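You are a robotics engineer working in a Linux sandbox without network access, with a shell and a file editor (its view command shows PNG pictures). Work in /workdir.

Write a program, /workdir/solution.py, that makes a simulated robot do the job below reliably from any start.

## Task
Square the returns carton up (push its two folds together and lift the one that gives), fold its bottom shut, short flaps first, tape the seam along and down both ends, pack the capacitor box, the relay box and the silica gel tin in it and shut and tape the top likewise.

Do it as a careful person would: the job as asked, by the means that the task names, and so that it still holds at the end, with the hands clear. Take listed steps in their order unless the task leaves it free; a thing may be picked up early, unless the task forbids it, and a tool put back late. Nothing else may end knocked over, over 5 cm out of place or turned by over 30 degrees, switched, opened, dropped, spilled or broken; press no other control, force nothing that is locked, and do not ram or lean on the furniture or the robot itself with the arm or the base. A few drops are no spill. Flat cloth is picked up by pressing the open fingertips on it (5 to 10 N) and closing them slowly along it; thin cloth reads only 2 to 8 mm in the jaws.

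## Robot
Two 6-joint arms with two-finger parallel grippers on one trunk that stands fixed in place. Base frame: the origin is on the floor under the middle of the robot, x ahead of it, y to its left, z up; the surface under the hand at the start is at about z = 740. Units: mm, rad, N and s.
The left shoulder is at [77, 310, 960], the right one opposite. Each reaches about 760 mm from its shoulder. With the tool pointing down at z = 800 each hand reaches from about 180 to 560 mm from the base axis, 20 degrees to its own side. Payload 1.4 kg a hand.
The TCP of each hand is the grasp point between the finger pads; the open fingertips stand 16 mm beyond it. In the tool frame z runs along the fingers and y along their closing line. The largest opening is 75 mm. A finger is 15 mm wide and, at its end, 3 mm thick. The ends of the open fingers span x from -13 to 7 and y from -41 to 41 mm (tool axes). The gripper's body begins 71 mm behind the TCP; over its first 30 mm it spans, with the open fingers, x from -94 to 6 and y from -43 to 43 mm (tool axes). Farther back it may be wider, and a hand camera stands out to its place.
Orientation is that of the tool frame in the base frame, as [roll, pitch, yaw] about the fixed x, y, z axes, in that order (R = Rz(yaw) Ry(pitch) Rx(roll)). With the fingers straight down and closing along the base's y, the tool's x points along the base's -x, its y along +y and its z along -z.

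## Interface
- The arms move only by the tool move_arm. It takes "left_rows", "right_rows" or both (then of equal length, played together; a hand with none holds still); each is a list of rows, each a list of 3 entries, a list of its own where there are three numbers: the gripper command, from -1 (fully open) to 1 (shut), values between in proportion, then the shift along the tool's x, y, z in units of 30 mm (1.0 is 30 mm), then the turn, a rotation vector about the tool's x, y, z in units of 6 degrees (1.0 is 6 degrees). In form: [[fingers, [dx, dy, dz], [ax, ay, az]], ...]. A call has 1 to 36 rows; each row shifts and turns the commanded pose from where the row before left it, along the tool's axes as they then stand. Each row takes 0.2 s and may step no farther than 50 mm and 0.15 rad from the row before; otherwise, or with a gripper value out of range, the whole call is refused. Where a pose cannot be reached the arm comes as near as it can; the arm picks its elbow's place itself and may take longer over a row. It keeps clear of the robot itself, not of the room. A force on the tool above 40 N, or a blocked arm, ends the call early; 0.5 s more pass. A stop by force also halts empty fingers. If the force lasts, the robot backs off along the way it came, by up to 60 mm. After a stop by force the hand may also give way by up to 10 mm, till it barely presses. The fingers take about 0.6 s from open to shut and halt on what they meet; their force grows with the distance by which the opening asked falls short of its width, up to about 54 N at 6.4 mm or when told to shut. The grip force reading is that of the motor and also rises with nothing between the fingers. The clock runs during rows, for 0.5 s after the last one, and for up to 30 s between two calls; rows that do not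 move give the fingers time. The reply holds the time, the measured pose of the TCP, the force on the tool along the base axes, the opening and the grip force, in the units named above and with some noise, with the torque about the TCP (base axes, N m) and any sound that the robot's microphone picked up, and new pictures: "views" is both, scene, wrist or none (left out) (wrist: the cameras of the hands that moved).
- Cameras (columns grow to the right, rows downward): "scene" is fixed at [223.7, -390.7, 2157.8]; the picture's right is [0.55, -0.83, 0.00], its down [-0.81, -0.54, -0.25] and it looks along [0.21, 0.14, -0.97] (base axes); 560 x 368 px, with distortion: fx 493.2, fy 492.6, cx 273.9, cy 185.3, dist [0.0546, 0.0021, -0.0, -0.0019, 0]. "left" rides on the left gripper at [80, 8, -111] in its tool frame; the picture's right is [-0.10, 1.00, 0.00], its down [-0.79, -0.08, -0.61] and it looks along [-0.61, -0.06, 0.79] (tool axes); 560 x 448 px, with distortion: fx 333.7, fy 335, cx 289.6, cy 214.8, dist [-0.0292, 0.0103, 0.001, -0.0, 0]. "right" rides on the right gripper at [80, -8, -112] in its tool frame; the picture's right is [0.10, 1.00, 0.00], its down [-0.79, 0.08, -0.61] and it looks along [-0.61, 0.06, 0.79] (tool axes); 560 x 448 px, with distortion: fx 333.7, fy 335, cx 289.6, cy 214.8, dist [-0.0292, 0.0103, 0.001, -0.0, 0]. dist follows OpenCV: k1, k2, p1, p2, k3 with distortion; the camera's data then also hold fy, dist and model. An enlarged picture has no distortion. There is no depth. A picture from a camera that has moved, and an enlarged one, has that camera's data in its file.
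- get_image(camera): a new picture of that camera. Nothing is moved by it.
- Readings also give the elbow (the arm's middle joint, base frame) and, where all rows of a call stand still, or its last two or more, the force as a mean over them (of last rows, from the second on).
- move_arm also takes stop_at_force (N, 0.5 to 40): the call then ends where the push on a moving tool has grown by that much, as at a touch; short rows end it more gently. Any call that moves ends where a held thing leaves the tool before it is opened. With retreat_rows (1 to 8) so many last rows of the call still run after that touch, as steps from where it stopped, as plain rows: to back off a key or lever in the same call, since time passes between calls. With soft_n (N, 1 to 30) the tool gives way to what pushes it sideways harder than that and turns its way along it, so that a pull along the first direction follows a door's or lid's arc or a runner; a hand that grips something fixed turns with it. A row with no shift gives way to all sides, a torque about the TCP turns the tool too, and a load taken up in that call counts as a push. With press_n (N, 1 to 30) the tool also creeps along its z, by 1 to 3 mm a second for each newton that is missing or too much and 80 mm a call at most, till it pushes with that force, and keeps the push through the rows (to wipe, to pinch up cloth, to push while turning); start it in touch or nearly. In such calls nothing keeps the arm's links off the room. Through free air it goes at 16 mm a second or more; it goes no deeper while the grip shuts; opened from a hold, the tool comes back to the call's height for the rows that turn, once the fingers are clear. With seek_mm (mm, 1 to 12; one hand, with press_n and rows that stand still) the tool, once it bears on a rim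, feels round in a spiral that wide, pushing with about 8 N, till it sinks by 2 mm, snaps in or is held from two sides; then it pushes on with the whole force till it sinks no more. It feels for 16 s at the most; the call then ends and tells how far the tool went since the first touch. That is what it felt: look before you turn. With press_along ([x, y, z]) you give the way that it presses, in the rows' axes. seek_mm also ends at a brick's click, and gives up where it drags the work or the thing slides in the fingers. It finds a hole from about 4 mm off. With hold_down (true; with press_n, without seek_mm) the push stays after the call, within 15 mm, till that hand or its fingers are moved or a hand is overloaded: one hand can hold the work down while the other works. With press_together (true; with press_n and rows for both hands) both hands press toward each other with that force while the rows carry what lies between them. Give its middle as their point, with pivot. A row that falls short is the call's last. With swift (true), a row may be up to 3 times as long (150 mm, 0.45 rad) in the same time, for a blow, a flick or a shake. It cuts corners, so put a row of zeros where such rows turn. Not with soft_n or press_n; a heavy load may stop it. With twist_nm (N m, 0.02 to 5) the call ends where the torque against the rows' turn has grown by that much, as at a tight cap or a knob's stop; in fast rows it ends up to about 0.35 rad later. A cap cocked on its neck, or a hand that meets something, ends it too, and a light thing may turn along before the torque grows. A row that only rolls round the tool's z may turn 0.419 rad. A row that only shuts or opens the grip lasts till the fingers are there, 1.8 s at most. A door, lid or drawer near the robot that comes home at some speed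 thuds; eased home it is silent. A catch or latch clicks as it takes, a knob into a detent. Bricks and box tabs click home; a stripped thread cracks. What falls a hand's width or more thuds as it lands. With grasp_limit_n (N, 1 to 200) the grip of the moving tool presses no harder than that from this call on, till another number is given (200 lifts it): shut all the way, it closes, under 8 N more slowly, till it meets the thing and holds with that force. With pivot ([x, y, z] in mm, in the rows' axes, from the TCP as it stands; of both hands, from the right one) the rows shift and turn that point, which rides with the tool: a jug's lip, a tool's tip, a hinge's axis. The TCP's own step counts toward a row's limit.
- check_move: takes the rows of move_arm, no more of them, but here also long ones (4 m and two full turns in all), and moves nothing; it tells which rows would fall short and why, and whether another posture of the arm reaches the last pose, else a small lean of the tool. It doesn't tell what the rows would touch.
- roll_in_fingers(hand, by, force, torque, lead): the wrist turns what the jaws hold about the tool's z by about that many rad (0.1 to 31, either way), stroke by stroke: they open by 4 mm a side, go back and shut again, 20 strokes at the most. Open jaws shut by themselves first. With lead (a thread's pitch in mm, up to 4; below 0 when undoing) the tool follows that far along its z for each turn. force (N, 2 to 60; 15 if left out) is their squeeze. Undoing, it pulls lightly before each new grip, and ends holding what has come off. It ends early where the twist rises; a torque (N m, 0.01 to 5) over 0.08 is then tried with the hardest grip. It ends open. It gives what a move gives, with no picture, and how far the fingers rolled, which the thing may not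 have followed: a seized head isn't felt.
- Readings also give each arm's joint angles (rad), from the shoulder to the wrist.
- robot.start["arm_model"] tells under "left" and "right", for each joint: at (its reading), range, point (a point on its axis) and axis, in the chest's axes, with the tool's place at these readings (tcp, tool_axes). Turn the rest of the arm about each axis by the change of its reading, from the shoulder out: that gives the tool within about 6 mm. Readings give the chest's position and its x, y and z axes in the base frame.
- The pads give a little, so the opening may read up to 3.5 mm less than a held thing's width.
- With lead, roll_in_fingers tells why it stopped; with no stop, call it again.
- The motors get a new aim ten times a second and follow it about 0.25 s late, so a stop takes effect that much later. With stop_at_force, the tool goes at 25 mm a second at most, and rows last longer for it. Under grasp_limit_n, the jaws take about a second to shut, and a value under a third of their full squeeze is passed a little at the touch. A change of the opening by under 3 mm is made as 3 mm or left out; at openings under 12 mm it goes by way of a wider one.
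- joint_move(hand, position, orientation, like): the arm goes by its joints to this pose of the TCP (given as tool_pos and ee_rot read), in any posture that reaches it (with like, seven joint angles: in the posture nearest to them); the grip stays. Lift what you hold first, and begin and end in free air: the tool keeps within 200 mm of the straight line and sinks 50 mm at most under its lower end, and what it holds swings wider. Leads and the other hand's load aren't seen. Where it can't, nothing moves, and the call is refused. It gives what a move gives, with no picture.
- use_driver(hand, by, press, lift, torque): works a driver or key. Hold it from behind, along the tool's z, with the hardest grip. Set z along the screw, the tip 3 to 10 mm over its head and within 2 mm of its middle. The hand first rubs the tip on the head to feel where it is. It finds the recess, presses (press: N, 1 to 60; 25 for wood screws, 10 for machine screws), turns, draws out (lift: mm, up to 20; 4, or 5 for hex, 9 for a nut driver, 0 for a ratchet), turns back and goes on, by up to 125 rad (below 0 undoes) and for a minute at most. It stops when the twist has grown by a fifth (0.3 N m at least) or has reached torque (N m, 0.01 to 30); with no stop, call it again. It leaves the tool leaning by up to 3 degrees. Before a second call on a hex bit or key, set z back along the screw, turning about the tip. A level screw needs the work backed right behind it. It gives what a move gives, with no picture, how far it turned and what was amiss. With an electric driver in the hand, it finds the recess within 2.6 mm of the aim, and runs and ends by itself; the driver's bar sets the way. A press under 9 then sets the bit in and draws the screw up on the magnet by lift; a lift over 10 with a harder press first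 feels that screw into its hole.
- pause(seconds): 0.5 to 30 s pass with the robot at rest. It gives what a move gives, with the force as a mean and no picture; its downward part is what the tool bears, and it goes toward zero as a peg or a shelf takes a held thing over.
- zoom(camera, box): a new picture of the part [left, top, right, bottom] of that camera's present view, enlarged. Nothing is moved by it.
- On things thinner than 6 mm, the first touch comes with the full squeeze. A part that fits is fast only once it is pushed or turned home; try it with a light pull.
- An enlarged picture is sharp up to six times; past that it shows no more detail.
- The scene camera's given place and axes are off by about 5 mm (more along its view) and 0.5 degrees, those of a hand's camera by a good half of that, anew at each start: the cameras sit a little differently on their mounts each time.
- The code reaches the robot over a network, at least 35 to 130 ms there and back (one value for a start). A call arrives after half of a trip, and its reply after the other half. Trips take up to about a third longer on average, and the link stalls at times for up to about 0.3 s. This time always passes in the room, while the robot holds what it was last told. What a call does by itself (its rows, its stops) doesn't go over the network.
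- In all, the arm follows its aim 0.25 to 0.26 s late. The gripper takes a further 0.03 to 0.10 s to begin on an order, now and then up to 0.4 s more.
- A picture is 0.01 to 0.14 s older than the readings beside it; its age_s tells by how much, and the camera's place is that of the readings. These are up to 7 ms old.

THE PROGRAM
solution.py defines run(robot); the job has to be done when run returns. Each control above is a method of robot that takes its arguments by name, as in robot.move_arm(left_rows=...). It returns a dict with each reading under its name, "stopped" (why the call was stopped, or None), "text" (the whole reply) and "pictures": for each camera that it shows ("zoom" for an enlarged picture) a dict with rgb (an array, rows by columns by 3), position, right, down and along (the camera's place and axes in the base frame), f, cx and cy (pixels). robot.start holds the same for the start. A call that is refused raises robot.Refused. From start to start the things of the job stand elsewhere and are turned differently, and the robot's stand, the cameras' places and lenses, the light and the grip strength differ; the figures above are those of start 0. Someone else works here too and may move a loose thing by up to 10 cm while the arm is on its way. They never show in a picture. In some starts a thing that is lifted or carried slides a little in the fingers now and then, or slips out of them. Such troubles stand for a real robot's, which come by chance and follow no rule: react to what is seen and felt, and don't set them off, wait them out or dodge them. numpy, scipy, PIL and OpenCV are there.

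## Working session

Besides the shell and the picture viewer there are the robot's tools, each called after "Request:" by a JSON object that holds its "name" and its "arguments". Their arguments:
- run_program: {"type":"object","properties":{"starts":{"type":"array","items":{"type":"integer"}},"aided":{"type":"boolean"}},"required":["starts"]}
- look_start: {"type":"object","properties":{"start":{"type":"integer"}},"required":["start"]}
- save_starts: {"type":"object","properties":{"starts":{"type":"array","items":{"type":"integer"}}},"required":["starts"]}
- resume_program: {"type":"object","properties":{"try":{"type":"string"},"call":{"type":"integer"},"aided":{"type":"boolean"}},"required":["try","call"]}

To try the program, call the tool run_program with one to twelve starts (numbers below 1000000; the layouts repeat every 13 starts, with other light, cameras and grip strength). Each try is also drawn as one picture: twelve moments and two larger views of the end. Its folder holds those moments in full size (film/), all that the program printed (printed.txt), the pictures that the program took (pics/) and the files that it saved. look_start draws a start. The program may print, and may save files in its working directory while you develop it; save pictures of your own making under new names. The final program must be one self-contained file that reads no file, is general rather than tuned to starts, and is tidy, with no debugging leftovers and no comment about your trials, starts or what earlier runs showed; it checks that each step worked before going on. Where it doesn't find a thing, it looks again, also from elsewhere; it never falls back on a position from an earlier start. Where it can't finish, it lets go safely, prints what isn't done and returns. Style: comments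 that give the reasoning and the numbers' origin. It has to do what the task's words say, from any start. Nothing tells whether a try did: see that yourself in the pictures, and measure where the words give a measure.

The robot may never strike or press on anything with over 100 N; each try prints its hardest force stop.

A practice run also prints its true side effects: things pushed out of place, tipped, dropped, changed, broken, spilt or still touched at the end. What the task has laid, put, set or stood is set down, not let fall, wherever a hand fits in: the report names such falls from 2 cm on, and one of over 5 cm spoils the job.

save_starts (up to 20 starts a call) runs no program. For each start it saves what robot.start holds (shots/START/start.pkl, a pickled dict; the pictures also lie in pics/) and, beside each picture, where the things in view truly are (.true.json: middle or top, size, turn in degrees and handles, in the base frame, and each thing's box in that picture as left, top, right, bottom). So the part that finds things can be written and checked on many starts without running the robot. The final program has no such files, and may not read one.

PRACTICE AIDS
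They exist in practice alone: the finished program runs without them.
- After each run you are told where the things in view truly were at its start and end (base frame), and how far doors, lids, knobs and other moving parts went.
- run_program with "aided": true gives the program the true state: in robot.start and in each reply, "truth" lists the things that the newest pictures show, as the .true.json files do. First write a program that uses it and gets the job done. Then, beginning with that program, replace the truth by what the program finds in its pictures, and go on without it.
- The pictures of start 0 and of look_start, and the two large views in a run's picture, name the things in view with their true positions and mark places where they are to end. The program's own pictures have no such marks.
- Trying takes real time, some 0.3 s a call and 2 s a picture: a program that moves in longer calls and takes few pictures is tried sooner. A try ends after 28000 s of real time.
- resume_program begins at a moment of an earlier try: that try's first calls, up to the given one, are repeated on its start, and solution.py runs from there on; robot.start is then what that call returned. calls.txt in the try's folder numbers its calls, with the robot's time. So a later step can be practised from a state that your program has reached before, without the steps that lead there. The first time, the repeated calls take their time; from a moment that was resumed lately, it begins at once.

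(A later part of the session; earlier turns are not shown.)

```bash
cd /workdir; cat src/b_motion.py; grep -n "confirm\|missed" src/*.py dev/har.py dev/mock.py
```

```text
# ----------------------------------------------------------------------------- motion
NOTHING = np.zeros((0, 4))


class Trouble(Exception):
    """A step did not work out."""


class Arms:
    """Moves the two arms, and keeps track of the commanded poses that rows start from."""

    def __init__(self, robot):
        self.robot = robot
        self.reading = robot.start
        self.command = {h: self.pose(h) for h in HANDS}
        self.grip = {h: float(np.clip(1 - self.width(h) / 37.5, -1, 1)) for h in HANDS}
        self.load = dict.fromkeys(HANDS, NOTHING)  # balls of what a hand carries
        self.unsure = set()  # hands whose commanded pose is known only roughly
        self.sounds = []
        self.random = np.random.default_rng(0)

    def as_read(self, hand):
        return vec(*self.reading[hand + "_tool_pos"]), Rotation.from_euler("xyz", self.reading[hand + "_ee_rot"]).as_matrix()

    def pose(self, hand):
        return corrected(hand, self.as_read(hand), JOINT_ERRORS[hand])

    def correct(self, hand, errors):
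        self.command[hand] = corrected(hand, self.command[hand], errors - JOINT_ERRORS[hand])
        JOINT_ERRORS[hand] = errors

    def point(self, hand, point=FINGERTIP):
        p, R = self.pose(hand)
        return p + R @ point

    def force(self, hand):
        return vec(*self.reading[hand + "_wrist_force"])

    def width(self, hand):
        return self.reading[hand + "_grip_width"]

    def joints(self, hand):
        return inverse(hand, *self.command[hand])[0]

    def balls(self, hand, q=None, grip=None):
        tool = np.vstack([hand_balls(hand, self.grip[hand] if grip is None else grip), self.load[hand]])
        return arm_balls(hand, self.joints(hand) if q is None else q, tool)

    def play(self, paths, settle=1, **options):
        """Runs paths (hand: one pose a row) together. Returns whether they ran to their end."""
        count = max(len(path) for path in paths.values()) + settle
        paths = {h: list(path) + [path[-1]] * (count - len(path)) for h, path in paths.items()}
        for first in range(0, count, 36):
            rows = {}
            for hand, path in paths.items():
                part = path[first:first + 36]
                told = [corrected(hand, pose, -JOINT_ERRORS[hand]) for pose in (self.command[hand], *part)]
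                rows[hand + "_rows"] = [[self.grip[hand], (R0.T @ (p - p0) / 30).tolist(), (rotvec(R0.T @ R) / (6 * DEG)).tolist()]
                                        for (p0, R0), (p, R) in zip(told, told[1:])]
                self.command[hand] = part[-1]
            self.reading = self.robot.move_arm(**rows, **options)
            self.sounds += re.findall("rip|snap|thud", str(self.reading.get("heard")))
            if self.reading["stopped"] or "out of reach" in self.reading["text"]:
                # The robot takes its command back to about where the tool has got to.
                # After a mishap it does so for both hands, even for one that was only pressing on something.
                mishap = re.search("left the tool|passed its limit", self.reading["text"])
                for hand in HANDS if mishap else paths:
                    self.command[hand] = self.pose(hand)
                    self.unsure.add(hand)
                return False
        return True

    def move(self, *stations, step=20.0, swing=0.1, settle=1, **options):
        """Straight lines through stations ({hand: pose}); the hands reach each one together.
        step (mm) and swing (rad) are the most that a row of 0.2 s covers."""
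        paths = {h: [self.command[h]] for h in stations[0]}
        for station in stations:
            legs = {h: (p - paths[h][-1][0], rotvec(paths[h][-1][1].T @ R)) for h, (p, R) in station.items()}
            n = int(max(max(np.linalg.norm(d) / step, np.linalg.norm(w) / swing) for d, w in legs.values())) + 1
            for hand, (d, w) in legs.items():
                p, R = paths[hand][-1]
                paths[hand] += [(p + d * i / n, R @ Rotation.from_rotvec(w * i / n).as_matrix())
                                for i in range(1, n + 1)]
        return self.play({h: path[1:] for h, path in paths.items()}, settle, **options)

    def wait(self, seconds):
        self.reading = self.robot.pause(seconds=seconds)

    def shifted(self, hand, by):
        p, R = self.command[hand]
        return p + by, R

    def fingers(self, grips, rows=3, **options):
        self.grip.update(grips)
        self.play({h: [self.command[h]] for h in grips}, rows - 1, **options)

    def make_up(self, hand):
        """Makes up for the millimetres by which the soft arm has come to rest beside its aim."""
        short = (self.command[hand][0] - self.pose(hand)[0]) * vec(1, 1, 0)
        if np.linalg.norm(short) > 3:
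            self.move({hand: self.shifted(hand, short)}, step=5)

    def land(self, hand, level, drop=50, force=6):
        """Lowers a hand until it meets something at about this level, and gives its fingertips' height."""
        p, R = self.command[hand]
        for share in (1, 1.7, 2.4):
            self.move({hand: (p - drop * Z, R)}, step=2.5, stop_at_force=share * force)
            self.command[hand] = vec(p[0], p[1], self.command[hand][0][2]), R  # a touch leaves it on its line
            if self.point(hand)[2] < level + 9:  # higher up, the joints' friction may have passed for a touch
                break
        return self.point(hand)[2]

    def room(self, hand, p, R, boxes, grip=None, other=None, pinched=()):
        """How comfortable poses are, in mm: the least of the clearance (the fingertips, which
        are to touch things, aside) and the reach margin, with 0.01 rad counted as 1 mm.
        In a pinch, the fingers are clear of all but the boxes that are pinched."""
        q, spare = inverse(hand, p, R)
        room, within = 100 * spare, spare > 0
        if within.any():
            balls = self.balls(hand, q[within], grip)
            gaps = np.minimum(np.delete(arm_gaps(hand, balls, boxes), [] if pinched else FINGERTIP_BALLS, -1).min(-1),
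                              box_gaps(balls, pinched)[:, 2 * len(FINGER_BALLS):].min(-1))
            room[within] = np.minimum(room[within], gaps if other is None else np.minimum(gaps, ball_gap(balls, other) - 10))
        return room

    def least_room(self, hand, poses, boxes, grip=None, other=None):
        return self.room(hand, *stack(poses), boxes, grip, other).min()

    def easiest(self, hand, options, poses, boxes, grip=None, enough=10.0):
        """The first of the options whose poses leave enough room, or else the one that leaves most."""
        return max(options, key=lambda option: min(enough, self.least_room(hand, poses(option), boxes, grip)))

    def route(self, hand, goal, other, boxes, margin):
        """Joint angles of a way to `goal` that keeps clear of the boxes and the other arm's balls,
        and its clearances. It is direct if it can be, else found by a two-tree random search and
        shortened. Like a rubber band, it is then pushed off whatever it passes closely."""
        start = self.joints(hand)

        def gaps(q):
            balls, spare = self.balls(hand, q), inverse(hand, *forward(hand, q)[:2])[1]
            return np.concatenate([arm_gaps(hand, balls, boxes), np.stack([ball_gap(balls, other) - 10, 1000 * spare], -1)], -1)

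        def clearance(q):
            return gaps(q).min(-1)

        def spread(way, apart):
            marks = np.r_[0, np.cumsum(np.abs(np.diff(way, axis=0)).max(1))]
            return np.array([np.interp(np.linspace(0, marks[-1], 3 + int(marks[-1] / apart)), marks, q) for q in np.transpose(way)]).T

        ends = [(forward(hand, q)[0], clearance(q) - 2) for q in (start, goal)]

        def free(*way):
            q = spread(way, 0.035)
            p = forward(hand, q)[0]
            # Near its ends the way may be as tight as those ends are.
            need = np.min([c + 0.2 * np.linalg.norm(p - e, axis=1) for e, c in ends], 0)
            return bool((clearance(q) >= np.minimum(need, margin)).all())

        trees = [[(start, None)], [(goal, None)]]
        way = [start, goal] if free(start, goal) else None
        for trial in range(1500):
            if way:
                break
            tree, far = trees[trial % 2], trees[1 - trial % 2]
            middle = start + (goal - start) * self.random.random()
            aim = np.clip(middle + self.random.normal(size=6) * vec(0.3, 0.4, 0.5, 0.6, 0.5, 0.5) * (1 + trial / 500),
                          LOW + 0.1, HIGH - vec(0.1, 0.1, 0.5, 0.1, 0.2, 0.1))
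            aim[2], aim[4] = max(aim[2], 0.45), max(aim[4], -1.33)
            near = min(tree, key=lambda node: np.abs(node[0] - aim).sum())
            aim = near[0] + (aim - near[0]) * min(1.0, self.random.uniform(0.1, 0.7) / np.abs(aim - near[0]).max())
            if not free(near[0], aim):
                continue
            tree.append((aim, near))
            meet = min(far, key=lambda node: np.abs(node[0] - aim).sum())
            if free(aim, meet[0]):
                halves = []
                for node in (tree[-1], meet):
                    halves.append([])
                    while node:
                        halves[-1].append(node[0])
                        node = node[1]
                way = (halves[0][::-1] + halves[1])[::-1 if trial % 2 else 1]
        if not way:
            raise Trouble("no clear way for the %s arm" % hand)
        for _ in range(30 if len(way) > 2 else 0):
            i, j = sorted(self.random.choice(len(way) - 1, 2, replace=False))
            a = way[i] + (way[i + 1] - way[i]) * self.random.random()
            b = way[j] + (way[j + 1] - way[j]) * self.random.random()
            if free(a, b):
                way = way[:i + 1] + [a, b] + way[j + 1:]
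        band = spread(way, 0.07)
        for _ in range(20 if clearance(band).min() < 40 else 0):
            crowding = np.exp(-gaps(band[1:-1, None] + 0.01 * np.eye(7, 6)).clip(min=0) / 9).sum(-1)
            slope = crowding[:, :6] - crowding[:, 6:]
            band[1:-1] += 0.3 * np.diff(band, 2, axis=0) - 0.02 * slope / (np.linalg.norm(slope, axis=1, keepdims=True) + 0.04)
            way = band.copy() if free(*band) else way
        way = spread(way, 0.004)
        return way, clearance(way)

    def reset(self, hand):
        """Rows are steps, so an error in the commanded pose would last. A move by joints sets it anew."""
        p, R = corrected(hand, self.command[hand], -JOINT_ERRORS[hand])
        self.unsure.remove(hand)
        with contextlib.suppress(self.robot.Refused):
            self.reading = self.robot.joint_move(hand=hand, position=p.tolist(), like=list(self.reading[hand + "_joint angles"]),
                                                 orientation=Rotation.from_matrix(R).as_euler("xyz").tolist())

    def travel(self, goals, boxes, grips=None, margin=22.0, step=42.0):
        """Takes hands through free air to their goal poses, one after the other, or together
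        where their ways allow it. The grips change before the hands set off."""
        ways, ends = {}, {}
        for hand, goal in goals.items():
            ends[hand], spare = inverse(hand, *goal)
            if spare < 0:
                raise Trouble("a pose is out of the %s arm's reach" % hand)
        for hand in self.unsure & set(goals):
            self.reset(hand)
        wait = 2 * any(self.grip[hand] != grip for hand, grip in (grips or {}).items())
        self.grip.update(grips or {})
        # A hand whose goal is still taken up by the other arm goes second.
        for hand in sorted(goals, key=lambda h: -ball_gap(self.balls(h, ends[h]), self.balls(OTHER[h]))):
            other = OTHER[hand]
            fine, clear = self.route(hand, ends[hand], self.balls(other, ends[other] if ways else None), boxes, margin)
            ps, Rs = forward(hand, fine)[:2]
            length = np.maximum(np.linalg.norm(np.diff(ps, axis=0), axis=1) / step,
                                np.linalg.norm(rotvec(np.swapaxes(Rs[:-1], 1, 2) @ Rs[1:]), axis=1) / 0.125)
            # The arm follows late and so cuts corners, the less the slower it goes.
            length = np.r_[0, np.cumsum(length / np.clip(clear[1:] / 50, 0.4, 1))]
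            marks = np.linspace(0, length[-1], 2 + int(length[-1]))[1:]
            ways[hand] = np.vstack([fine[[0] * wait], fine[np.searchsorted(length, marks[:-1])], ends[hand]])
        count = max(len(q) for q in ways.values())
        both = [self.balls(h, q[np.minimum(np.arange(count), len(q) - 1)]) for h, q in ways.items()]
        together = len(both) == 2 and ball_gap(*both).min() > 40
        for group in [list(ways)] if together else [[h] for h in ways]:
            if not self.play({h: list(zip(*forward(h, ways[h])[:2])) for h in group}):
                raise Trouble("an arm was stopped on its way")
src/f_job.py:25:        self.missed = 0 * Z  # where a hand last looked for a thing in vain
src/f_job.py:32:    def confirm(self, seen, where, name):
src/f_job.py:35:        again, self.missed = np.linalg.norm(where - self.missed) < 15, where * (not seen)
src/g_folding.py:445:        self.expect(self.both_bear(dict(left=before.u, right=-before.u), 7), "the fingertips missed the carton")
src/h_taping.py:135:        self.confirm(seen, self.gun.centre, "tape gun")
src/i_packing.py:48:        self.confirm(score > 0.45, guess.top, name)
dev/har.py:107:        for k,v in dict(held={},trial=0,gun_home=None,missed=0*Z).items():job.__dict__.setdefault(k,v)
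```

```bash
cd /workdir; for s in 17 563 524 502; do echo "== $s"; grep -E "Trying|GAVE|FAILED|DONE" runs/126_start$s/out.txt|uniq -c; done; sed -n 244,290p src/g_folding.py; cat dev/har.py
```

```text
== 17
      7 Trying to open the carton: the carton has been moved.
      1 GAVE UP open the carton
== 563
      1 Trying to fold the bottom's short flaps: a short flap is blocked.
      6 Trying to fold the bottom's short flaps: a flap is not in the jaws.
      1 GAVE UP fold the bottom's short flaps
== 524
      1 Trying to square it up: a flap is not in the jaws.
      1 Trying to pack the capacitor box: the capacitor box is not in the hand.
      1 DONE
== 502
      1 Trying to pack the relay box: a finger came down on the relay box.
      1 Trying to pack the relay box: the relay box is not in the hand.
      1 DONE
    def stand_up(self):
        if self.carton.pitch > 45:
            return
        self.square_up()
        self.shove(self.free_spot(self.carton, FOLD_SPOTS + 25 * X), lambda lying: self.rising(lying)[0] > (1 if self.trial else -2), skew=5)
        lying = self.carton
        _, hand, grip, way = self.rising(lying)
        poses = [c.pinch(*grip) for c in (*way[1:], way[-1])]
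        self.eyes.make_way(np.array([c.outline() for c in way]), self.boxes(), [OTHER[hand]], poses[::2])
        self.take_flaps({hand: (*grip, -15)})
        # Carried a little high, the lower edge slides without catching on the mat.
        self.arms.move(*[{hand: (p + up * Z, R)} for (p, R), up in zip(poses, (3, 8, 12, 12, 12, 12, 10, 6, 0))], step=15)
        self.carton = way[-1].but(pitch=90, flaps=OPEN)
        self.leave_flaps(way[-1], {hand: grip})
        self.look(lying, skew=8)
        self.expect(self.carton.pitch > 45, "the carton did not stand up")

    def place_for_folding(self):
        if self.carton.under == OPEN and not any(self.carton.flaps[1::2]):
            self.true_up()
        else:
            self.bring(FOLD_SPOTS)

    def fingertip_on(self, hand, carton, side, alongs, stages, squarely=6):
        """Chooses how a fingertip pushes a flap, 65 mm from its hinge and preferably at the first of some
        places along it. Gives the poses for that: by the flap's angle, the tip's distance outside it, its
        lift and its force."""
        def pose(stance, angle, off, up=0.0, force=0.0):
            heading, lean, tilt, along = stance
            hinge, half, out, normal = carton.flap(side, angle)
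            return tip(hand, down(carton.yaw + heading, lean, tilt),
                       hinge + 65 * out - off * normal + np.multiply.outer(along, unit(half)) + up * Z, force * normal if force else None)

        options = vec(*itertools.product(range(-120, 106, 15), range(-3, 79, 9), range(-36, 37, 9), alongs))
        rooms = np.min([self.arms.room(hand, *pose(options.T, *stage), self.others() + carton.bent(side, stage[0]).boxes(), 1,
                                       self.arms.balls(OTHER[hand])) for stage in stages], 0)
        # The flat side of a finger holds on the board, whereas its narrow edge slips.
        edgewise, _, square = np.abs(carton.flap(side, stages[1][0])[3] @ pose(options.T, 0, 0)[1]).T
        best = np.argmax(np.minimum(rooms, 12) - 8 * edgewise + squarely * np.minimum(square, 0.9) - 0.1 * np.abs(options[:, 3] - alongs[0]))
        return functools.partial(pose, options[best])

    def flare(self):
        """Handling leaves the long flaps leaning in, and a few degrees of that block the short flaps. The right
        hand bends the near flap out, and the left fingertip the far one. They spring back by some 13 degrees."""
        arms, carton, farthest = self.arms, self.carton, -26 - 2 * self.trial
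        grips = list(itertools.product([NEAR], (0, 25, 50), range(-45, 46, 15), (1, -1), (0, -8)))
        rooms = self.pinch_rooms("right", grips, [(carton, 60), (carton, 0), (carton.bent(NEAR, 0.7 * farthest), 0)])
# development harness for the real program: logging, pictures, truth comparison, checkpoints
from dbg import *
import dbg,time,traceback
from lay import layout
class Counter:
    def __init__(s,robot,n=0):s.robot,s.n,s.start=robot,n,robot.start;s.Refused=getattr(robot,'Refused',RuntimeError)
    def __getattr__(s,k):
        f=getattr(s.robot,k)
        def g(**a):s.n+=1;return f(**a)
        return g
WATCH=set();J=[None];NP=[0];VERB=[1]
def pic(view,name,things=(),marks=()):
    im=view.rgb[:,:,::-1].copy()
    if view.hidden.any():
        m=view.hidden.astype(np.uint8);im[cv2.dilate(m,np.ones((3,3)))>m]=(255,255,0)
    for th in things:
        m=view.drawn(th.outline() if hasattr(th,'outline') else [th.top+th.rim()[0]]);im[cv2.dilate(m,np.ones((3,3)))>m]=(255,0,0)
    for p in marks:cv2.circle(im,np.int32(view.pixels(p)).tolist(),3,(0,0,255),-1)
    NP[0]+=1;f=f'v{NP[0]:03d}_{name}';cv2.imwrite(f+'.jpg',im);pickle.dump(view,open(f+'.pkl','wb'));return f
def desc(c):
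    if isinstance(c,Carton):return f'C({c.x:.0f},{c.y:.0f},y{c.yaw:.0f},p{c.pitch:.0f},s{c.skew:.0f})'
    if isinstance(c,Gun):return f'G({c.x:.0f},{c.y:.0f},y{c.yaw:.0f})'
    if isinstance(c,Good):return f'{c.name[:3]}({np.round(c.top).astype(int)},y{c.yaw:.0f})'
    return str(c)
def tstate(tag=''):
    a=J[0].arms
    if MOCK:return
    t=truth(a);o=[]
    for n,x in sorted(t.items()):
        if 'now' in x:
            if abs(x['now'])>=4 and n!='back wall' and not(n=='right wall' and 'left wall' in t):o.append(''.join(w[0] for w in n.replace('back','k').split()).upper()+f"={x['now']:.0f}")
        elif n=='carton':
            o.append(f"{np.array(x['centre']).astype(int)} y{x['yaw']+90:.0f} t{x['tilt']}")
            th=t['left wall']['now'] if 'left wall' in t else t['right wall']['now'] if 'right wall' in t else 180-t['back wall']['now'] if 'back wall' in t else 90
            u=turn(Z,x['yaw']*DEG)@X;v=np.cross(Z,u);c=vec(*x['centre'])
            if x['tilt']<20:o.append(f"mid={np.round(c+85*np.cos(th*DEG)*u)[:2]}")
            else:
                e=85*np.cos(th*DEG)*u+87*np.sin(th*DEG)*v;e2=85*np.cos(th*DEG)*u-87*np.sin(th*DEG)*v;m=J[0].carton.middle
                o.append(f"mid={np.round(min(c+e,c+e2,key=lambda p:np.linalg.norm((p-m)[:2])))[:2]}")
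        elif n in Good.SIZES and (J[0].carton.under==SHUT or tag=='end'):o.append(f"{n[:3]}{np.array(x['centre']).astype(int)}y{x['yaw']:.0f}t{x['tilt']}")
        elif 'tape' in n and 'gun' not in n:o.append(str(x))
        elif 'gun' in n and isinstance(J[0].held.get('right',[0])[0],Gun):o.append(f"gun{np.round((vec(*x['centre'])-J[0].carton.at(0,0,J[0].carton.top()))@J[0].carton.frame)} y{x['yaw']:.0f} t{x['tilt']}")
    if t:print('   T',tag,*o)
    return t
_fit=fit_outline;LAST=[None]
def fit2(view,mask,guess,steps):
    r=_fit(view,mask,guess,steps)
    if LAST[0] is not view:print('   fit',pic(view,'fit',[r[0]]),desc(r[0]),f'{r[1]:.3f}')
    LAST[0]=view;return r
dbg.fit_outline=fit2
_rim=match_rim
def rim2(view,guess,reach,*a,**k):
    r=_rim(view,guess,reach,*a,**k)
    if reach<200:print('   rim',pic(view,'rim',[r[0]]),desc(r[0]),f'{r[1]:.2f}')
    return r
dbg.match_rim=rim2
_sol=match_solid
def sol2(view,guess,*a):
    if MOCK:return guess,1.
    r=_sol(view,guess,*a);print('   solid',pic(view,'solid',[r[0]]),desc(guess),desc(r[0]),f'{r[1]:.2f}');return r
dbg.match_solid=sol2
def traced(cls,name,after=None):
    f=getattr(cls,name)
    def g(s,*a,**k):
        r=f(s,*a,**k)
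        if after:after(s,r,a)
        return r
    setattr(cls,name,g)
if MOCK:
    Eyes.carton=lambda s,g,o,**k:(g[0].but(skew=float(os.environ.get('SK',70))) if g[0].skew==70 else g[0],0.,None);dbg.flap_angle=lambda v,c,s:c.flaps[s];dbg.pitch_of=lambda v,c:c.pitch;dbg.seam_taped=lambda *a:True;dbg.tape_along=lambda *a:[1];_r2=rim2;dbg.match_rim=lambda v,g,reach,*a:(g,1.) if reach==14 else _r2(v,g,reach,*a);traced(Bench,'survey',lambda s,r,a:setattr(Table,'update',lambda *a:None));Bench.still_there=lambda s:True;Eyes.off_seam=lambda s,c,r:(c,0);Job.mind_gun=lambda s:0;Job.mind_flaps=lambda *s:0;Bench.find_gun=lambda s:setattr(s,'gun',s.gun or Gun(496,-468,-12));_f2=fit2;dbg.fit_outline=lambda v,m,g,st:(g,0.) if isinstance(g,Gun) else _f2(v,m,g,st)
traced(Bench,'look',lambda s,r,a:(print(f'  look t={s.arms.reading["clock"]:.0f}',desc(s.carton)),tstate()))
traced(Bench,'plan_shove',lambda s,r,a:print('  shove',desc(a[0]),'->',desc(r[1][-1]),[(g[0].round(),g[2][:,2].round(1)) for g in r[0].values()]))
dbg.DEBUG=lambda v,*m:pic(v,'tip',marks=m)
dbg.PINCH=PINCH=[30]
def SNAP(j,cam='scene',things=(),marks=(),r=260):
    if MOCK:return
    v=j.eyes.around(j.carton.at(0,0,180),r) if cam=='scene' else j.eyes.from_hand(cam)
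    v.hidden[:]=False;print('   snap',pic(v,cam,things,marks));return v
dbg.SNAP=SNAP
def _mv(s,r,a):
    if sys._getframe(2).f_code.co_name=="go":return
    if VERB[0]:one(s,f'  {sys._getframe(2).f_code.co_name}:{sys._getframe(2).f_lineno}'+('' if r in(True,None) else ' STOP'),list(a[0]) if isinstance(a[0],dict) else HANDS)
    if VERB[0]>1 or sys._getframe(2).f_code.co_name in WATCH:tstate()
traced(Arms,'land',lambda s,r,a:print('   land',a[0],round(r)))
for n in('move','fingers'):traced(Arms,n,_mv)
import gt,re;Gun.side=1
def _go(s,r,a):
    o='';A=s.arms
    if not MOCK and 'go' in WATCH:
        t=truth(A);g=[x for n,x in t.items() if 'gun' in n]
        if g and 'carton' in t:o=gt.line(g[0],t['carton'],{n:x['now'] for n,x in t.items() if 'now' in x},*A.pose('right'),s.carton.middle,s.carton.yaw,TAPING.axes,TAPING.at)
    I=lambda v:str(np.round(v).astype(int).tolist()).replace(' ','')
    print('     @',I(a[-1][:3]),'sh',I(r),'F',I(A.force('right')@s.carton.frame+4.5*Z),'t',I(s.trim),'e',I(s.error),'rip',A.sounds.count('rip'),re.sub(r'\[ +','[',re.sub(' +',' ',o)))
traced(Strip,'go',_go)
def find_ck(st):
    best=None
    for f in glob.glob('/workdir/runs/*/ck_*.idx'):
        v=np.loadtxt(f);d=abs(v[0]-st['clock'])*.3+np.abs(v[1:]-np.r_[st['left_tool_pos'],st['right_tool_pos']]).max()
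        if best is None or d<best[0]:best=d,f
    print('ck',best);return best[1][:-3]+'pkl'
def go(robot,verb=1,first=None,last=None,extra=()):
    """runs the job's steps with checkpoints; resumes at the checkpoint named in dev/resume.txt"""
    quiet();VERB[0]=verb;r=Counter(robot);k0=0
    if robot.start['clock']>1 or MOCK and os.environ.get('CK'):
        f=os.environ.get('CK') or find_ck(robot.start)
        job,r.n,k0,NP[0]=pickle.load(open(f,'rb'));JOINT_ERRORS.update(job.__dict__.get('JE',{}));job.arms.robot=r;print('resumed',f,robot.start['clock'],job.arms.reading['clock'])
        for k,v in dict(held={},trial=0,gun_home=None,missed=0*Z).items():job.__dict__.setdefault(k,v)
        job.arms.__dict__.setdefault('unsure',set());job.table.__dict__.setdefault('near',MAP[job.table.edge,0,0])
        if MOCK:robot.r=dict(job.arms.reading);Table.update=lambda *a:None
    else:job=Job(r)
    J[0]=job;t0=time.time()
    for i,(name,f) in enumerate(job.steps()):
        if i<(k0 if first is None else first):continue
        if i:
            job.JE=dict(JOINT_ERRORS);job.arms.robot=None;rd=job.arms.reading;job.arms.reading={k:v for k,v in rd.items() if k not in('pictures','truth')}
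            pickle.dump((job,r.n,i,NP[0]),open(f'ck_{i}.pkl','wb'));job.arms.robot=r
            np.savetxt(f'ck_{i}.idx',np.r_[rd['clock'],rd['left_tool_pos'],rd['right_tool_pos']])
        if last is not None and i>last:break
        print(f'== {i} {name} call={r.n} t={job.arms.reading["clock"]:.0f} real={time.time()-t0:.0f} cpu={time.process_time():.0f}')
        try:ok=job.attempt(name,f)
        except Exception as e:
            print('FAILED',name,repr(e));traceback.print_exc(file=sys.stdout,limit=-3);ok=False
        if not ok:print('GAVE UP',name);tstate();job.attempt('stand back',job.stand_back);break
    else:job.stand_back();print('DONE')
    print('END t=%.0f'%job.arms.reading['clock']);tstate('end')

# ---- logs that used to be prints in the program
def _wrapf(name,after):
    f=getattr(dbg,name)
    def g(*a,**k):
        r=f(*a,**k);after(r,a);return r
    setattr(dbg,name,g)
if MOCK:
    dbg.fit_joints=lambda shots,flat:(dict(left=vec(1,1,-1,-5,3,3)*DEG,right=vec(-1,0,1,4,-3,3)*DEG),flat,0)
    _exp=Bench.expect
    def _mexp(c,t):
        if not any(w in t for w in('finger came','lost its way','go flat','not stick','not in the hand','came down on','met a flap','not cover')):_exp(c,t)
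    Bench.expect=staticmethod(_mexp);Bench.both_bear=lambda *a:True
    def _mpress(s,normal,newtons,station,pull=1.2):
        s.go((*station,-newtons*normal+pull*np.cross(normal,Y)));s.arms.sounds.append('rip');return station[0]>-140 or normal[2]==0
    Strip.press=_mpress
_wrapf('fit_joints',lambda r,a:print('      joints',r[0]['left']/DEG,r[0]['right']/DEG,r[1].middle-a[1].middle,r[2]))
_wrapf('flap_angle',lambda r,a:print('      folded',a[2],r))
_wrapf('seam_taped',lambda r,a:print('      taped seam',r))
_wrapf('tape_along',lambda r,a:MOCK or pic(a[0],'tip'))
traced(Eyes,'tail',lambda s,r,a:print('      taped tail',a[0],r))
traced(Eyes,'off_seam',lambda s,r,a:print('      band',r[1],round((a[1]-r[0].middle)@r[0].v)))
traced(Bench,'find_gun',lambda s,r,a:print('      gun',desc(s.gun),s.gun.side))
_mg=match_gun
def _mg2(view):
    r=_mg(view);print('      match_gun',desc(r[0]),r[0].side,round(r[1],2));return r
dbg.match_gun=_mg2
for _n in('take_good','take_flaps'):
    def _pre(f):
        def g(s,*a):print('   grip',f.__name__,*a);return f(s,*a)
        return g
    setattr(Job,_n,_pre(getattr(Job,_n)))
```

```bash
cd /workdir; grep -n "^== \|Trying" runs/126_start563/out.txt; awk '/^== 4/{f=1} f' runs/126_start563/out.txt | cut -c1-260 | head -70; sed -n 1,227p src/c_things.py | sed -n 1,125p
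```

```text
1:== 0 find the things call=0 t=0 real=0 cpu=0
17:== 1 open the carton call=54 t=77 real=115 cpu=11
55:== 2 stand it up call=93 t=179 real=296 cpu=27
80:== 3 square it up call=117 t=230 real=388 cpu=37
96:== 4 fold the bottom's short flaps call=131 t=274 real=473 cpu=41
115:Trying to fold the bottom's short flaps: a short flap is blocked.
133:Trying to fold the bottom's short flaps: a flap is not in the jaws.
149:Trying to fold the bottom's short flaps: a flap is not in the jaws.
165:Trying to fold the bottom's short flaps: a flap is not in the jaws.
181:Trying to fold the bottom's short flaps: a flap is not in the jaws.
197:Trying to fold the bottom's short flaps: a flap is not in the jaws.
213:Trying to fold the bottom's short flaps: a flap is not in the jaws.
== 4 fold the bottom's short flaps call=131 t=274 real=473 cpu=41
   grip take_flaps {'right': (0, 0, 0, 1, -8)}
   fit v022_fit C(423,-270,y3,p90,s87) 0.013
  take_flaps:132 t=281 | r [ 338 -273  975] e=[-1  0  0] F=[ 1 -1  1] w=56.5
  take_flaps:133 t=284 | r [ 337 -274  974] e=[-2  0 -1] F=[0 1 1] w=2.5
  flare:302 t=295 | l [ 532 -227  982] e=[-14 -11   0] F=[-6 -1  3] | r [ 327 -277  973] e=[16 -3  7] F=[ 6  1 -1] w=2.5
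   T  KBF=-10 [ 349 -274  880] y1 t91 mid=[ 436. -275.] FBF=-28 LBF=-7 LW=88
  flare:303 t=298 | l [ 469 -233 1043] e=[-1  0  0] F=[-1  1 -2] | r [ 335 -275  974] e=[1 0 0] F=[-1  0  1] w=2.5
   T  [ 346 -270  877] y3 t90 mid=[ 433. -270.] FBF=-12 LBF=-7 LW=87
  leave_flaps:153 t=299 | r [ 336 -274  975] e=[-1 -1  0] F=[ 0 -1 -1] w=29.5
  leave_flaps:153 t=301 | r [ 332 -274 1041] e=[-1  0  1] F=[-1  0  0] w=29.5
   fit v023_fit C(428,-274,y3,p90,s86) 0.015
  look t=306 C(428,-274,y3,p90,s86)
   T  [ 346 -270  876] y3 t90 mid=[ 433. -270.] FBF=-12 LBF=-7 LW=87
   fit v024_fit C(429,-274,y3,p90,s86) 0.015
WARN reach right -0.04 [ -16.    19.4  101.4   59.    31.5 -121.3]
   | right hand out of reach, approached as far as the arm can: row 5 (row 5: joint 6 at its end (1 is at the shoulder); short by 6.0 mm and 0.017 rad)
  fold_short_flaps:347 STOP t=322 | l [ 426 -223  911] e=[0 0 0] F=[ 1 -2  4] | r [ 436 -326  910] e=[0 0 0] F=[2 0 3]
   T  [ 351 -279  876] y3 t90 mid=[ 438. -278.] FBF=-12 LBF=107 LW=88 RBF=106
Trying to fold the bottom's short flaps: a short flap is blocked.
  back_off:29 t=325 | l [ 426 -222  911] e=[0 0 0] F=[ 1 -2  3]
  back_off:30 t=330 | l [ 399 -180 1013] e=[-1  2 -8] F=[ 0  0 -1]
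WARN reach right 0.0 [ -14.1   16.8   99.8   61.2   32.  -118.5]
  back_off:29 t=331 | r [ 435 -326  910] e=[-1  0  0] F=[ 2 -1  2]
WARN reach right 0.0 [ -14.1   16.4   98.3   63.1   32.  -118.5]
  back_off:30 t=334 | r [ 435 -327  967] e=[-1 -1 -3] F=[-1  0 -2]
   fit v025_fit C(431,-280,y3,p90,s86) 0.107
  look t=343 C(431,-280,y3,p90,s86)
   T  [ 349 -280  876] y3 t90 mid=[ 436. -279.] FBF=-12 LBF=60 LW=88 RBF=63
   fit v026_fit G(443,-699,y9) 0.065
   fit v027_fit G(439,-692,y33) 1.505
      match_gun G(443,-699,y9) 1 0.06
      gun G(443,-699,y9) 1
   grip take_flaps {'left': (3, 0, -60, -1, -12), 'right': (1, 0, 30, 1, 0)}
   fit v028_fit C(431,-280,y3,p90,s86) 0.138
  take_flaps:132 t=361 | l [ 441 -159  983] e=[1 1 1] F=[0 1 0] w=56.3 | r [ 448 -401  975] e=[-1  0  1] F=[2 0 0] w=56.3
  take_flaps:133 t=364 | l [ 441 -159  982] e=[1 0 0] F=[ 0  1 -2] | r [ 449 -402  975] e=[0 0 1] F=[-1 -1  0]
Trying to fold the bottom's short flaps: a flap is not in the jaws.
  back_off:29 t=367 | l [ 441 -159  982] e=[0 0 0] F=[ 0  0 -1]
  back_off:30 t=370 | l [ 441 -159 1042] e=[0 0 1] F=[-1  2 -1]
  back_off:29 t=371 | r [ 449 -402  976] e=[0 0 0] F=[-2  1  0]
  back_off:30 t=374 | r [ 450 -402 1036] e=[ 1 -1  0] F=[-2  0 -2]
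   fit v029_fit C(431,-280,y3,p90,s86) 0.106
  look t=380 C(431,-280,y3,p90,s86)
   T  [ 349 -280  876] y3 t90 mid=[ 436. -279.] FBF=-12 LBF=60 LW=88 RBF=63
   fit v030_fit G(444,-699,y9) 0.065
   fit v031_fit G(440,-692,y33) 1.503
      match_gun G(444,-699,y9) 1 0.07
      gun G(444,-699,y9) 1
   grip take_flaps {'left': (3, 0, -60, -1, -12), 'right': (1, 0, 30, 1, 0)}
   fit v032_fit C(432,-280,y3,p90,s86) 0.139
  take_flaps:132 t=397 | l [ 440 -158  983] e=[-1  1  2] F=[0 0 0] w=56.0 | r [ 447 -402  977] e=[0 0 2] F=[-1  0  1] w=56.2
  take_flaps:133 t=400 | l [ 441 -159  980] e=[ 0  0 -1] F=[1 1 0] | r [ 448 -402  976] e=[0 0 1] F=[1 0 0]
Trying to fold the bottom's short flaps: a flap is not in the jaws.
  back_off:29 t=403 | l [ 441 -159  980] e=[ 0  0 -1] F=[ 1 -2  1]
  back_off:30 t=406 | l [ 441 -160 1041] e=[ 0 -1  1] F=[-1  2 -2]
  back_off:29 t=407 | r [ 448 -402  976] e=[0 0 0] F=[ 0  0 -1]
  back_off:30 t=410 | r [ 448 -402 1036] e=[0 0 1] F=[-2  0 -1]
   fit v033_fit C(431,-279,y3,p90,s86) 0.107
  look t=416 C(431,-279,y3,p90,s86)
   T  [ 349 -280  876] y3 t90 mid=[ 436. -279.] FBF=-12 LBF=60 LW=88 RBF=63
   fit v034_fit G(443,-699,y9) 0.065
   fit v035_fit G(439,-691,y33) 1.488
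      match_gun G(443,-699,y9) 1 0.07
      gun G(443,-699,y9) 1
   grip take_flaps {'left': (3, 0, -60, -1, -12), 'right': (1, 0, 30, 1, 0)}
   fit v036_fit C(432,-280,y3,p90,s86) 0.138
  take_flaps:132 t=434 | l [ 440 -158  983] e=[0 1 1] F=[0 0 1] w=56.0 | r [ 447 -401  976] e=[0 0 1] F=[ 1 -1  2] w=56.2
  take_flaps:133 t=437 | l [ 441 -158  981] e=[ 0  1 -1] F=[0 0 0] | r [ 447 -403  975] e=[ 0 -2  0] F=[ 2 -1  1]
Trying to fold the bottom's short flaps: a flap is not in the jaws.


# ----------------------------------------------------------------------------- the things
NEAR, RIGHT, FAR, LEFT = range(4)  # the carton's sides, as seen from the robot at a yaw of 0
OPEN, SHUT = (0, 0, 0, 0), (90, 90, 90, 90)
CIRCLE = turn(Z, np.arange(32) * np.pi / 16) @ X


def frame_of(y, z):
    return np.c_[np.cross(y, z), y, z]


def corners(centre, half, R):
    return centre + (np.array(list(itertools.product((-1, 1), repeat=3))) * half) @ R.T


class Carton:
    """The carton, resting on the table with the middle of its walls over (x, y). Its creases
    are 240 and 170 mm apart, its walls 100 mm high, its flaps 85 mm long, its board 4 mm thick.
    At a yaw of 0 its long walls run from left to right (u). pitch: 0 lying with the end to be
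    worked on toward the robot, 90 with that end up. skew: the angle between its walls, 2 when
    flat. flaps, under: how far the flaps of that end and of the other one are folded in."""

    def __init__(self, x, y, yaw, pitch=90.0, skew=90.0, flaps=OPEN, under=OPEN):
        skew = min(max(skew, 2), 178)
        self.state = dict(x=x, y=y, yaw=yaw, pitch=pitch, skew=skew, flaps=flaps, under=under)
        self.__dict__.update(self.state)
        self.u = turn(Z, yaw * DEG) @ -Y
        self.v = np.cross(Z, self.u)
        self.frame = np.c_[self.u, self.v, Z]
        self.axes = turn(self.u, -pitch * DEG) @ np.c_[self.u, Z, -self.v]
        long, short = 120 * self.u, 85 * self.axes @ vec(np.cos(skew * DEG), np.sin(skew * DEG), 0)
        self.creases = np.array([-long - short, long - short, long + short, short - long])
        self.middle = vec(x, y, 0)
        self.middle[2] = TABLE_Z - self.outline()[..., 2].min()

    def but(self, **changes):
        return Carton(**{**self.state, **changes})

    def moved(self, **by):
        return self.but(**{name: self.state[name] + change for name, change in by.items()})

    def off(self, other):
        """How far it is from another pose, with a degree of yaw counted as 4 mm."""
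        return np.linalg.norm([self.x - other.x, self.y - other.y, 4 * wrap(self.yaw - other.yaw)])

    def way_to(self, goal, count):
        by = {name: goal.state[name] - self.state[name] for name in ("x", "y", "yaw", "skew")}
        return [self.moved(**{name: t * change for name, change in by.items()}) for t in np.linspace(0, 1, count)]

    def at(self, u, v, height):
        return vec(self.x, self.y, TABLE_Z + height) + u * self.u + v * self.v

    def flap(self, side, angle=None, end=1):
        """The middle of a flap's hinge, half of that hinge as a vector, the direction from the
        hinge to the flap's free edge, and the normal in which the flap moves as it folds in."""
        a, b = self.creases[side], self.creases[(side + 1) % 4]
        angle = ((self.flaps if end > 0 else self.under)[side] if angle is None else angle) * DEG
        up, inward = end * self.axes[:, 2], np.cross(self.axes[:, 2], unit(b - a))
        # The short flaps hinge one thickness lower, so as to lie under the long ones.
        hinge = self.middle + (a + b) / 2 + (47 if side % 2 else 51) * up - 2 * inward
        return (hinge, (b - a) / 2, np.cos(angle) * up + np.sin(angle) * inward,
                np.cos(angle) * inward - np.sin(angle) * up)

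    def flap_box(self, side, end=1):
        hinge, half, out, normal = self.flap(side, end=end)
        return box(hinge + 42.5 * out, (2 * np.linalg.norm(half), 4, 85), frame_of(normal, out))

    def boxes(self, without=None):
        """Walls and flaps as boxes; `without` leaves out that side's flap of the working end."""
        boxes = [self.flap_box(side, end) for side in range(4) for end in (1, -1) if (side, end) != (without, 1)]
        for side in range(4):
            hinge, half, up, inward = self.flap(side, 0)
            boxes.append(box(hinge - up * ((hinge - self.middle) @ up), (2 * np.linalg.norm(half) + 8, 4, 100), frame_of(inward, up)))
        return boxes

    def outline(self):
        return np.array([corners(*b) for b in self.boxes()])

    def well(self):
        """All that is not inside the open carton, up to the height of its flaps."""
        height = self.top() + 83
        return [box(self.at(218 * u, 183 * v, height / 2), (600 - 400 * abs(u), 600 - 400 * abs(v), height), self.frame)
                for u, v in ((1, 0), (-1, 0), (0, 1), (0, -1))]

    def rim(self):
        """Points all over its walls and flaps, some 30 mm apart."""
        flaps = [self.flap(side, end=end) for side in range(4) for end in (1, -1)]
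        along = np.linspace(-1, 1, 8)[:, None]
        return np.vstack([hinge + along * half + reach * out for hinge, half, out, _ in flaps for reach in (-25, 0, 30, 60, 85)])

    def top(self):
        """The height of the long flaps' outer faces above the table, once they are shut."""
        return self.middle[2] - TABLE_Z + 53

    def pinch(self, side, along, slant, flip, askew=0.0, back=0.0):
        """The pose of jaws that hold a flap 64 mm from its hinge and `along` from its middle.
        The fingers point at the hinge, turned by `slant` within the flap's plane and by `askew`
        out of it. `back` draws them off the flap: over its free edge, or over its side if they lie along it."""
        hinge, half, out, _ = self.flap(side)
        aim, normal = self.flap(side, self.flaps[side] + askew)[2:]
        sideways = unit(half) * np.sin(slant * DEG)
        z = sideways - aim * np.cos(slant * DEG)
        away = out - 0.6 * sideways if abs(slant) < 70 else -z
        return hinge + 64 * out + along * unit(half) + back * away, frame_of(flip * normal, z)

    def bent(self, side, angle):
        return self.but(flaps=tuple(angle if i == side else a for i, a in enumerate(self.flaps)))


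class Good:
    """One of the things to be packed, by the middle of its top face and its yaw."""
    SIZES = {"capacitor box": vec(110, 54, 42), "relay box": vec(100, 48, 36), "silica gel tin": vec(52, 52, 47)}

    def __init__(self, name, top, yaw):
        self.name, self.top, self.yaw, self.size = name, top, yaw, self.SIZES[name]
        self.round = self.size[0] == self.size[1]

    def moved(self, x=0.0, y=0.0, yaw=0.0):
        return Good(self.name, self.top + vec(x, y, 0), self.yaw + yaw)

    def boxes(self):
        return [box(self.top - Z * self.size[2] / 2, self.size, turn(Z, self.yaw * DEG))]

    def pose(self, hold, up=0.0):
```

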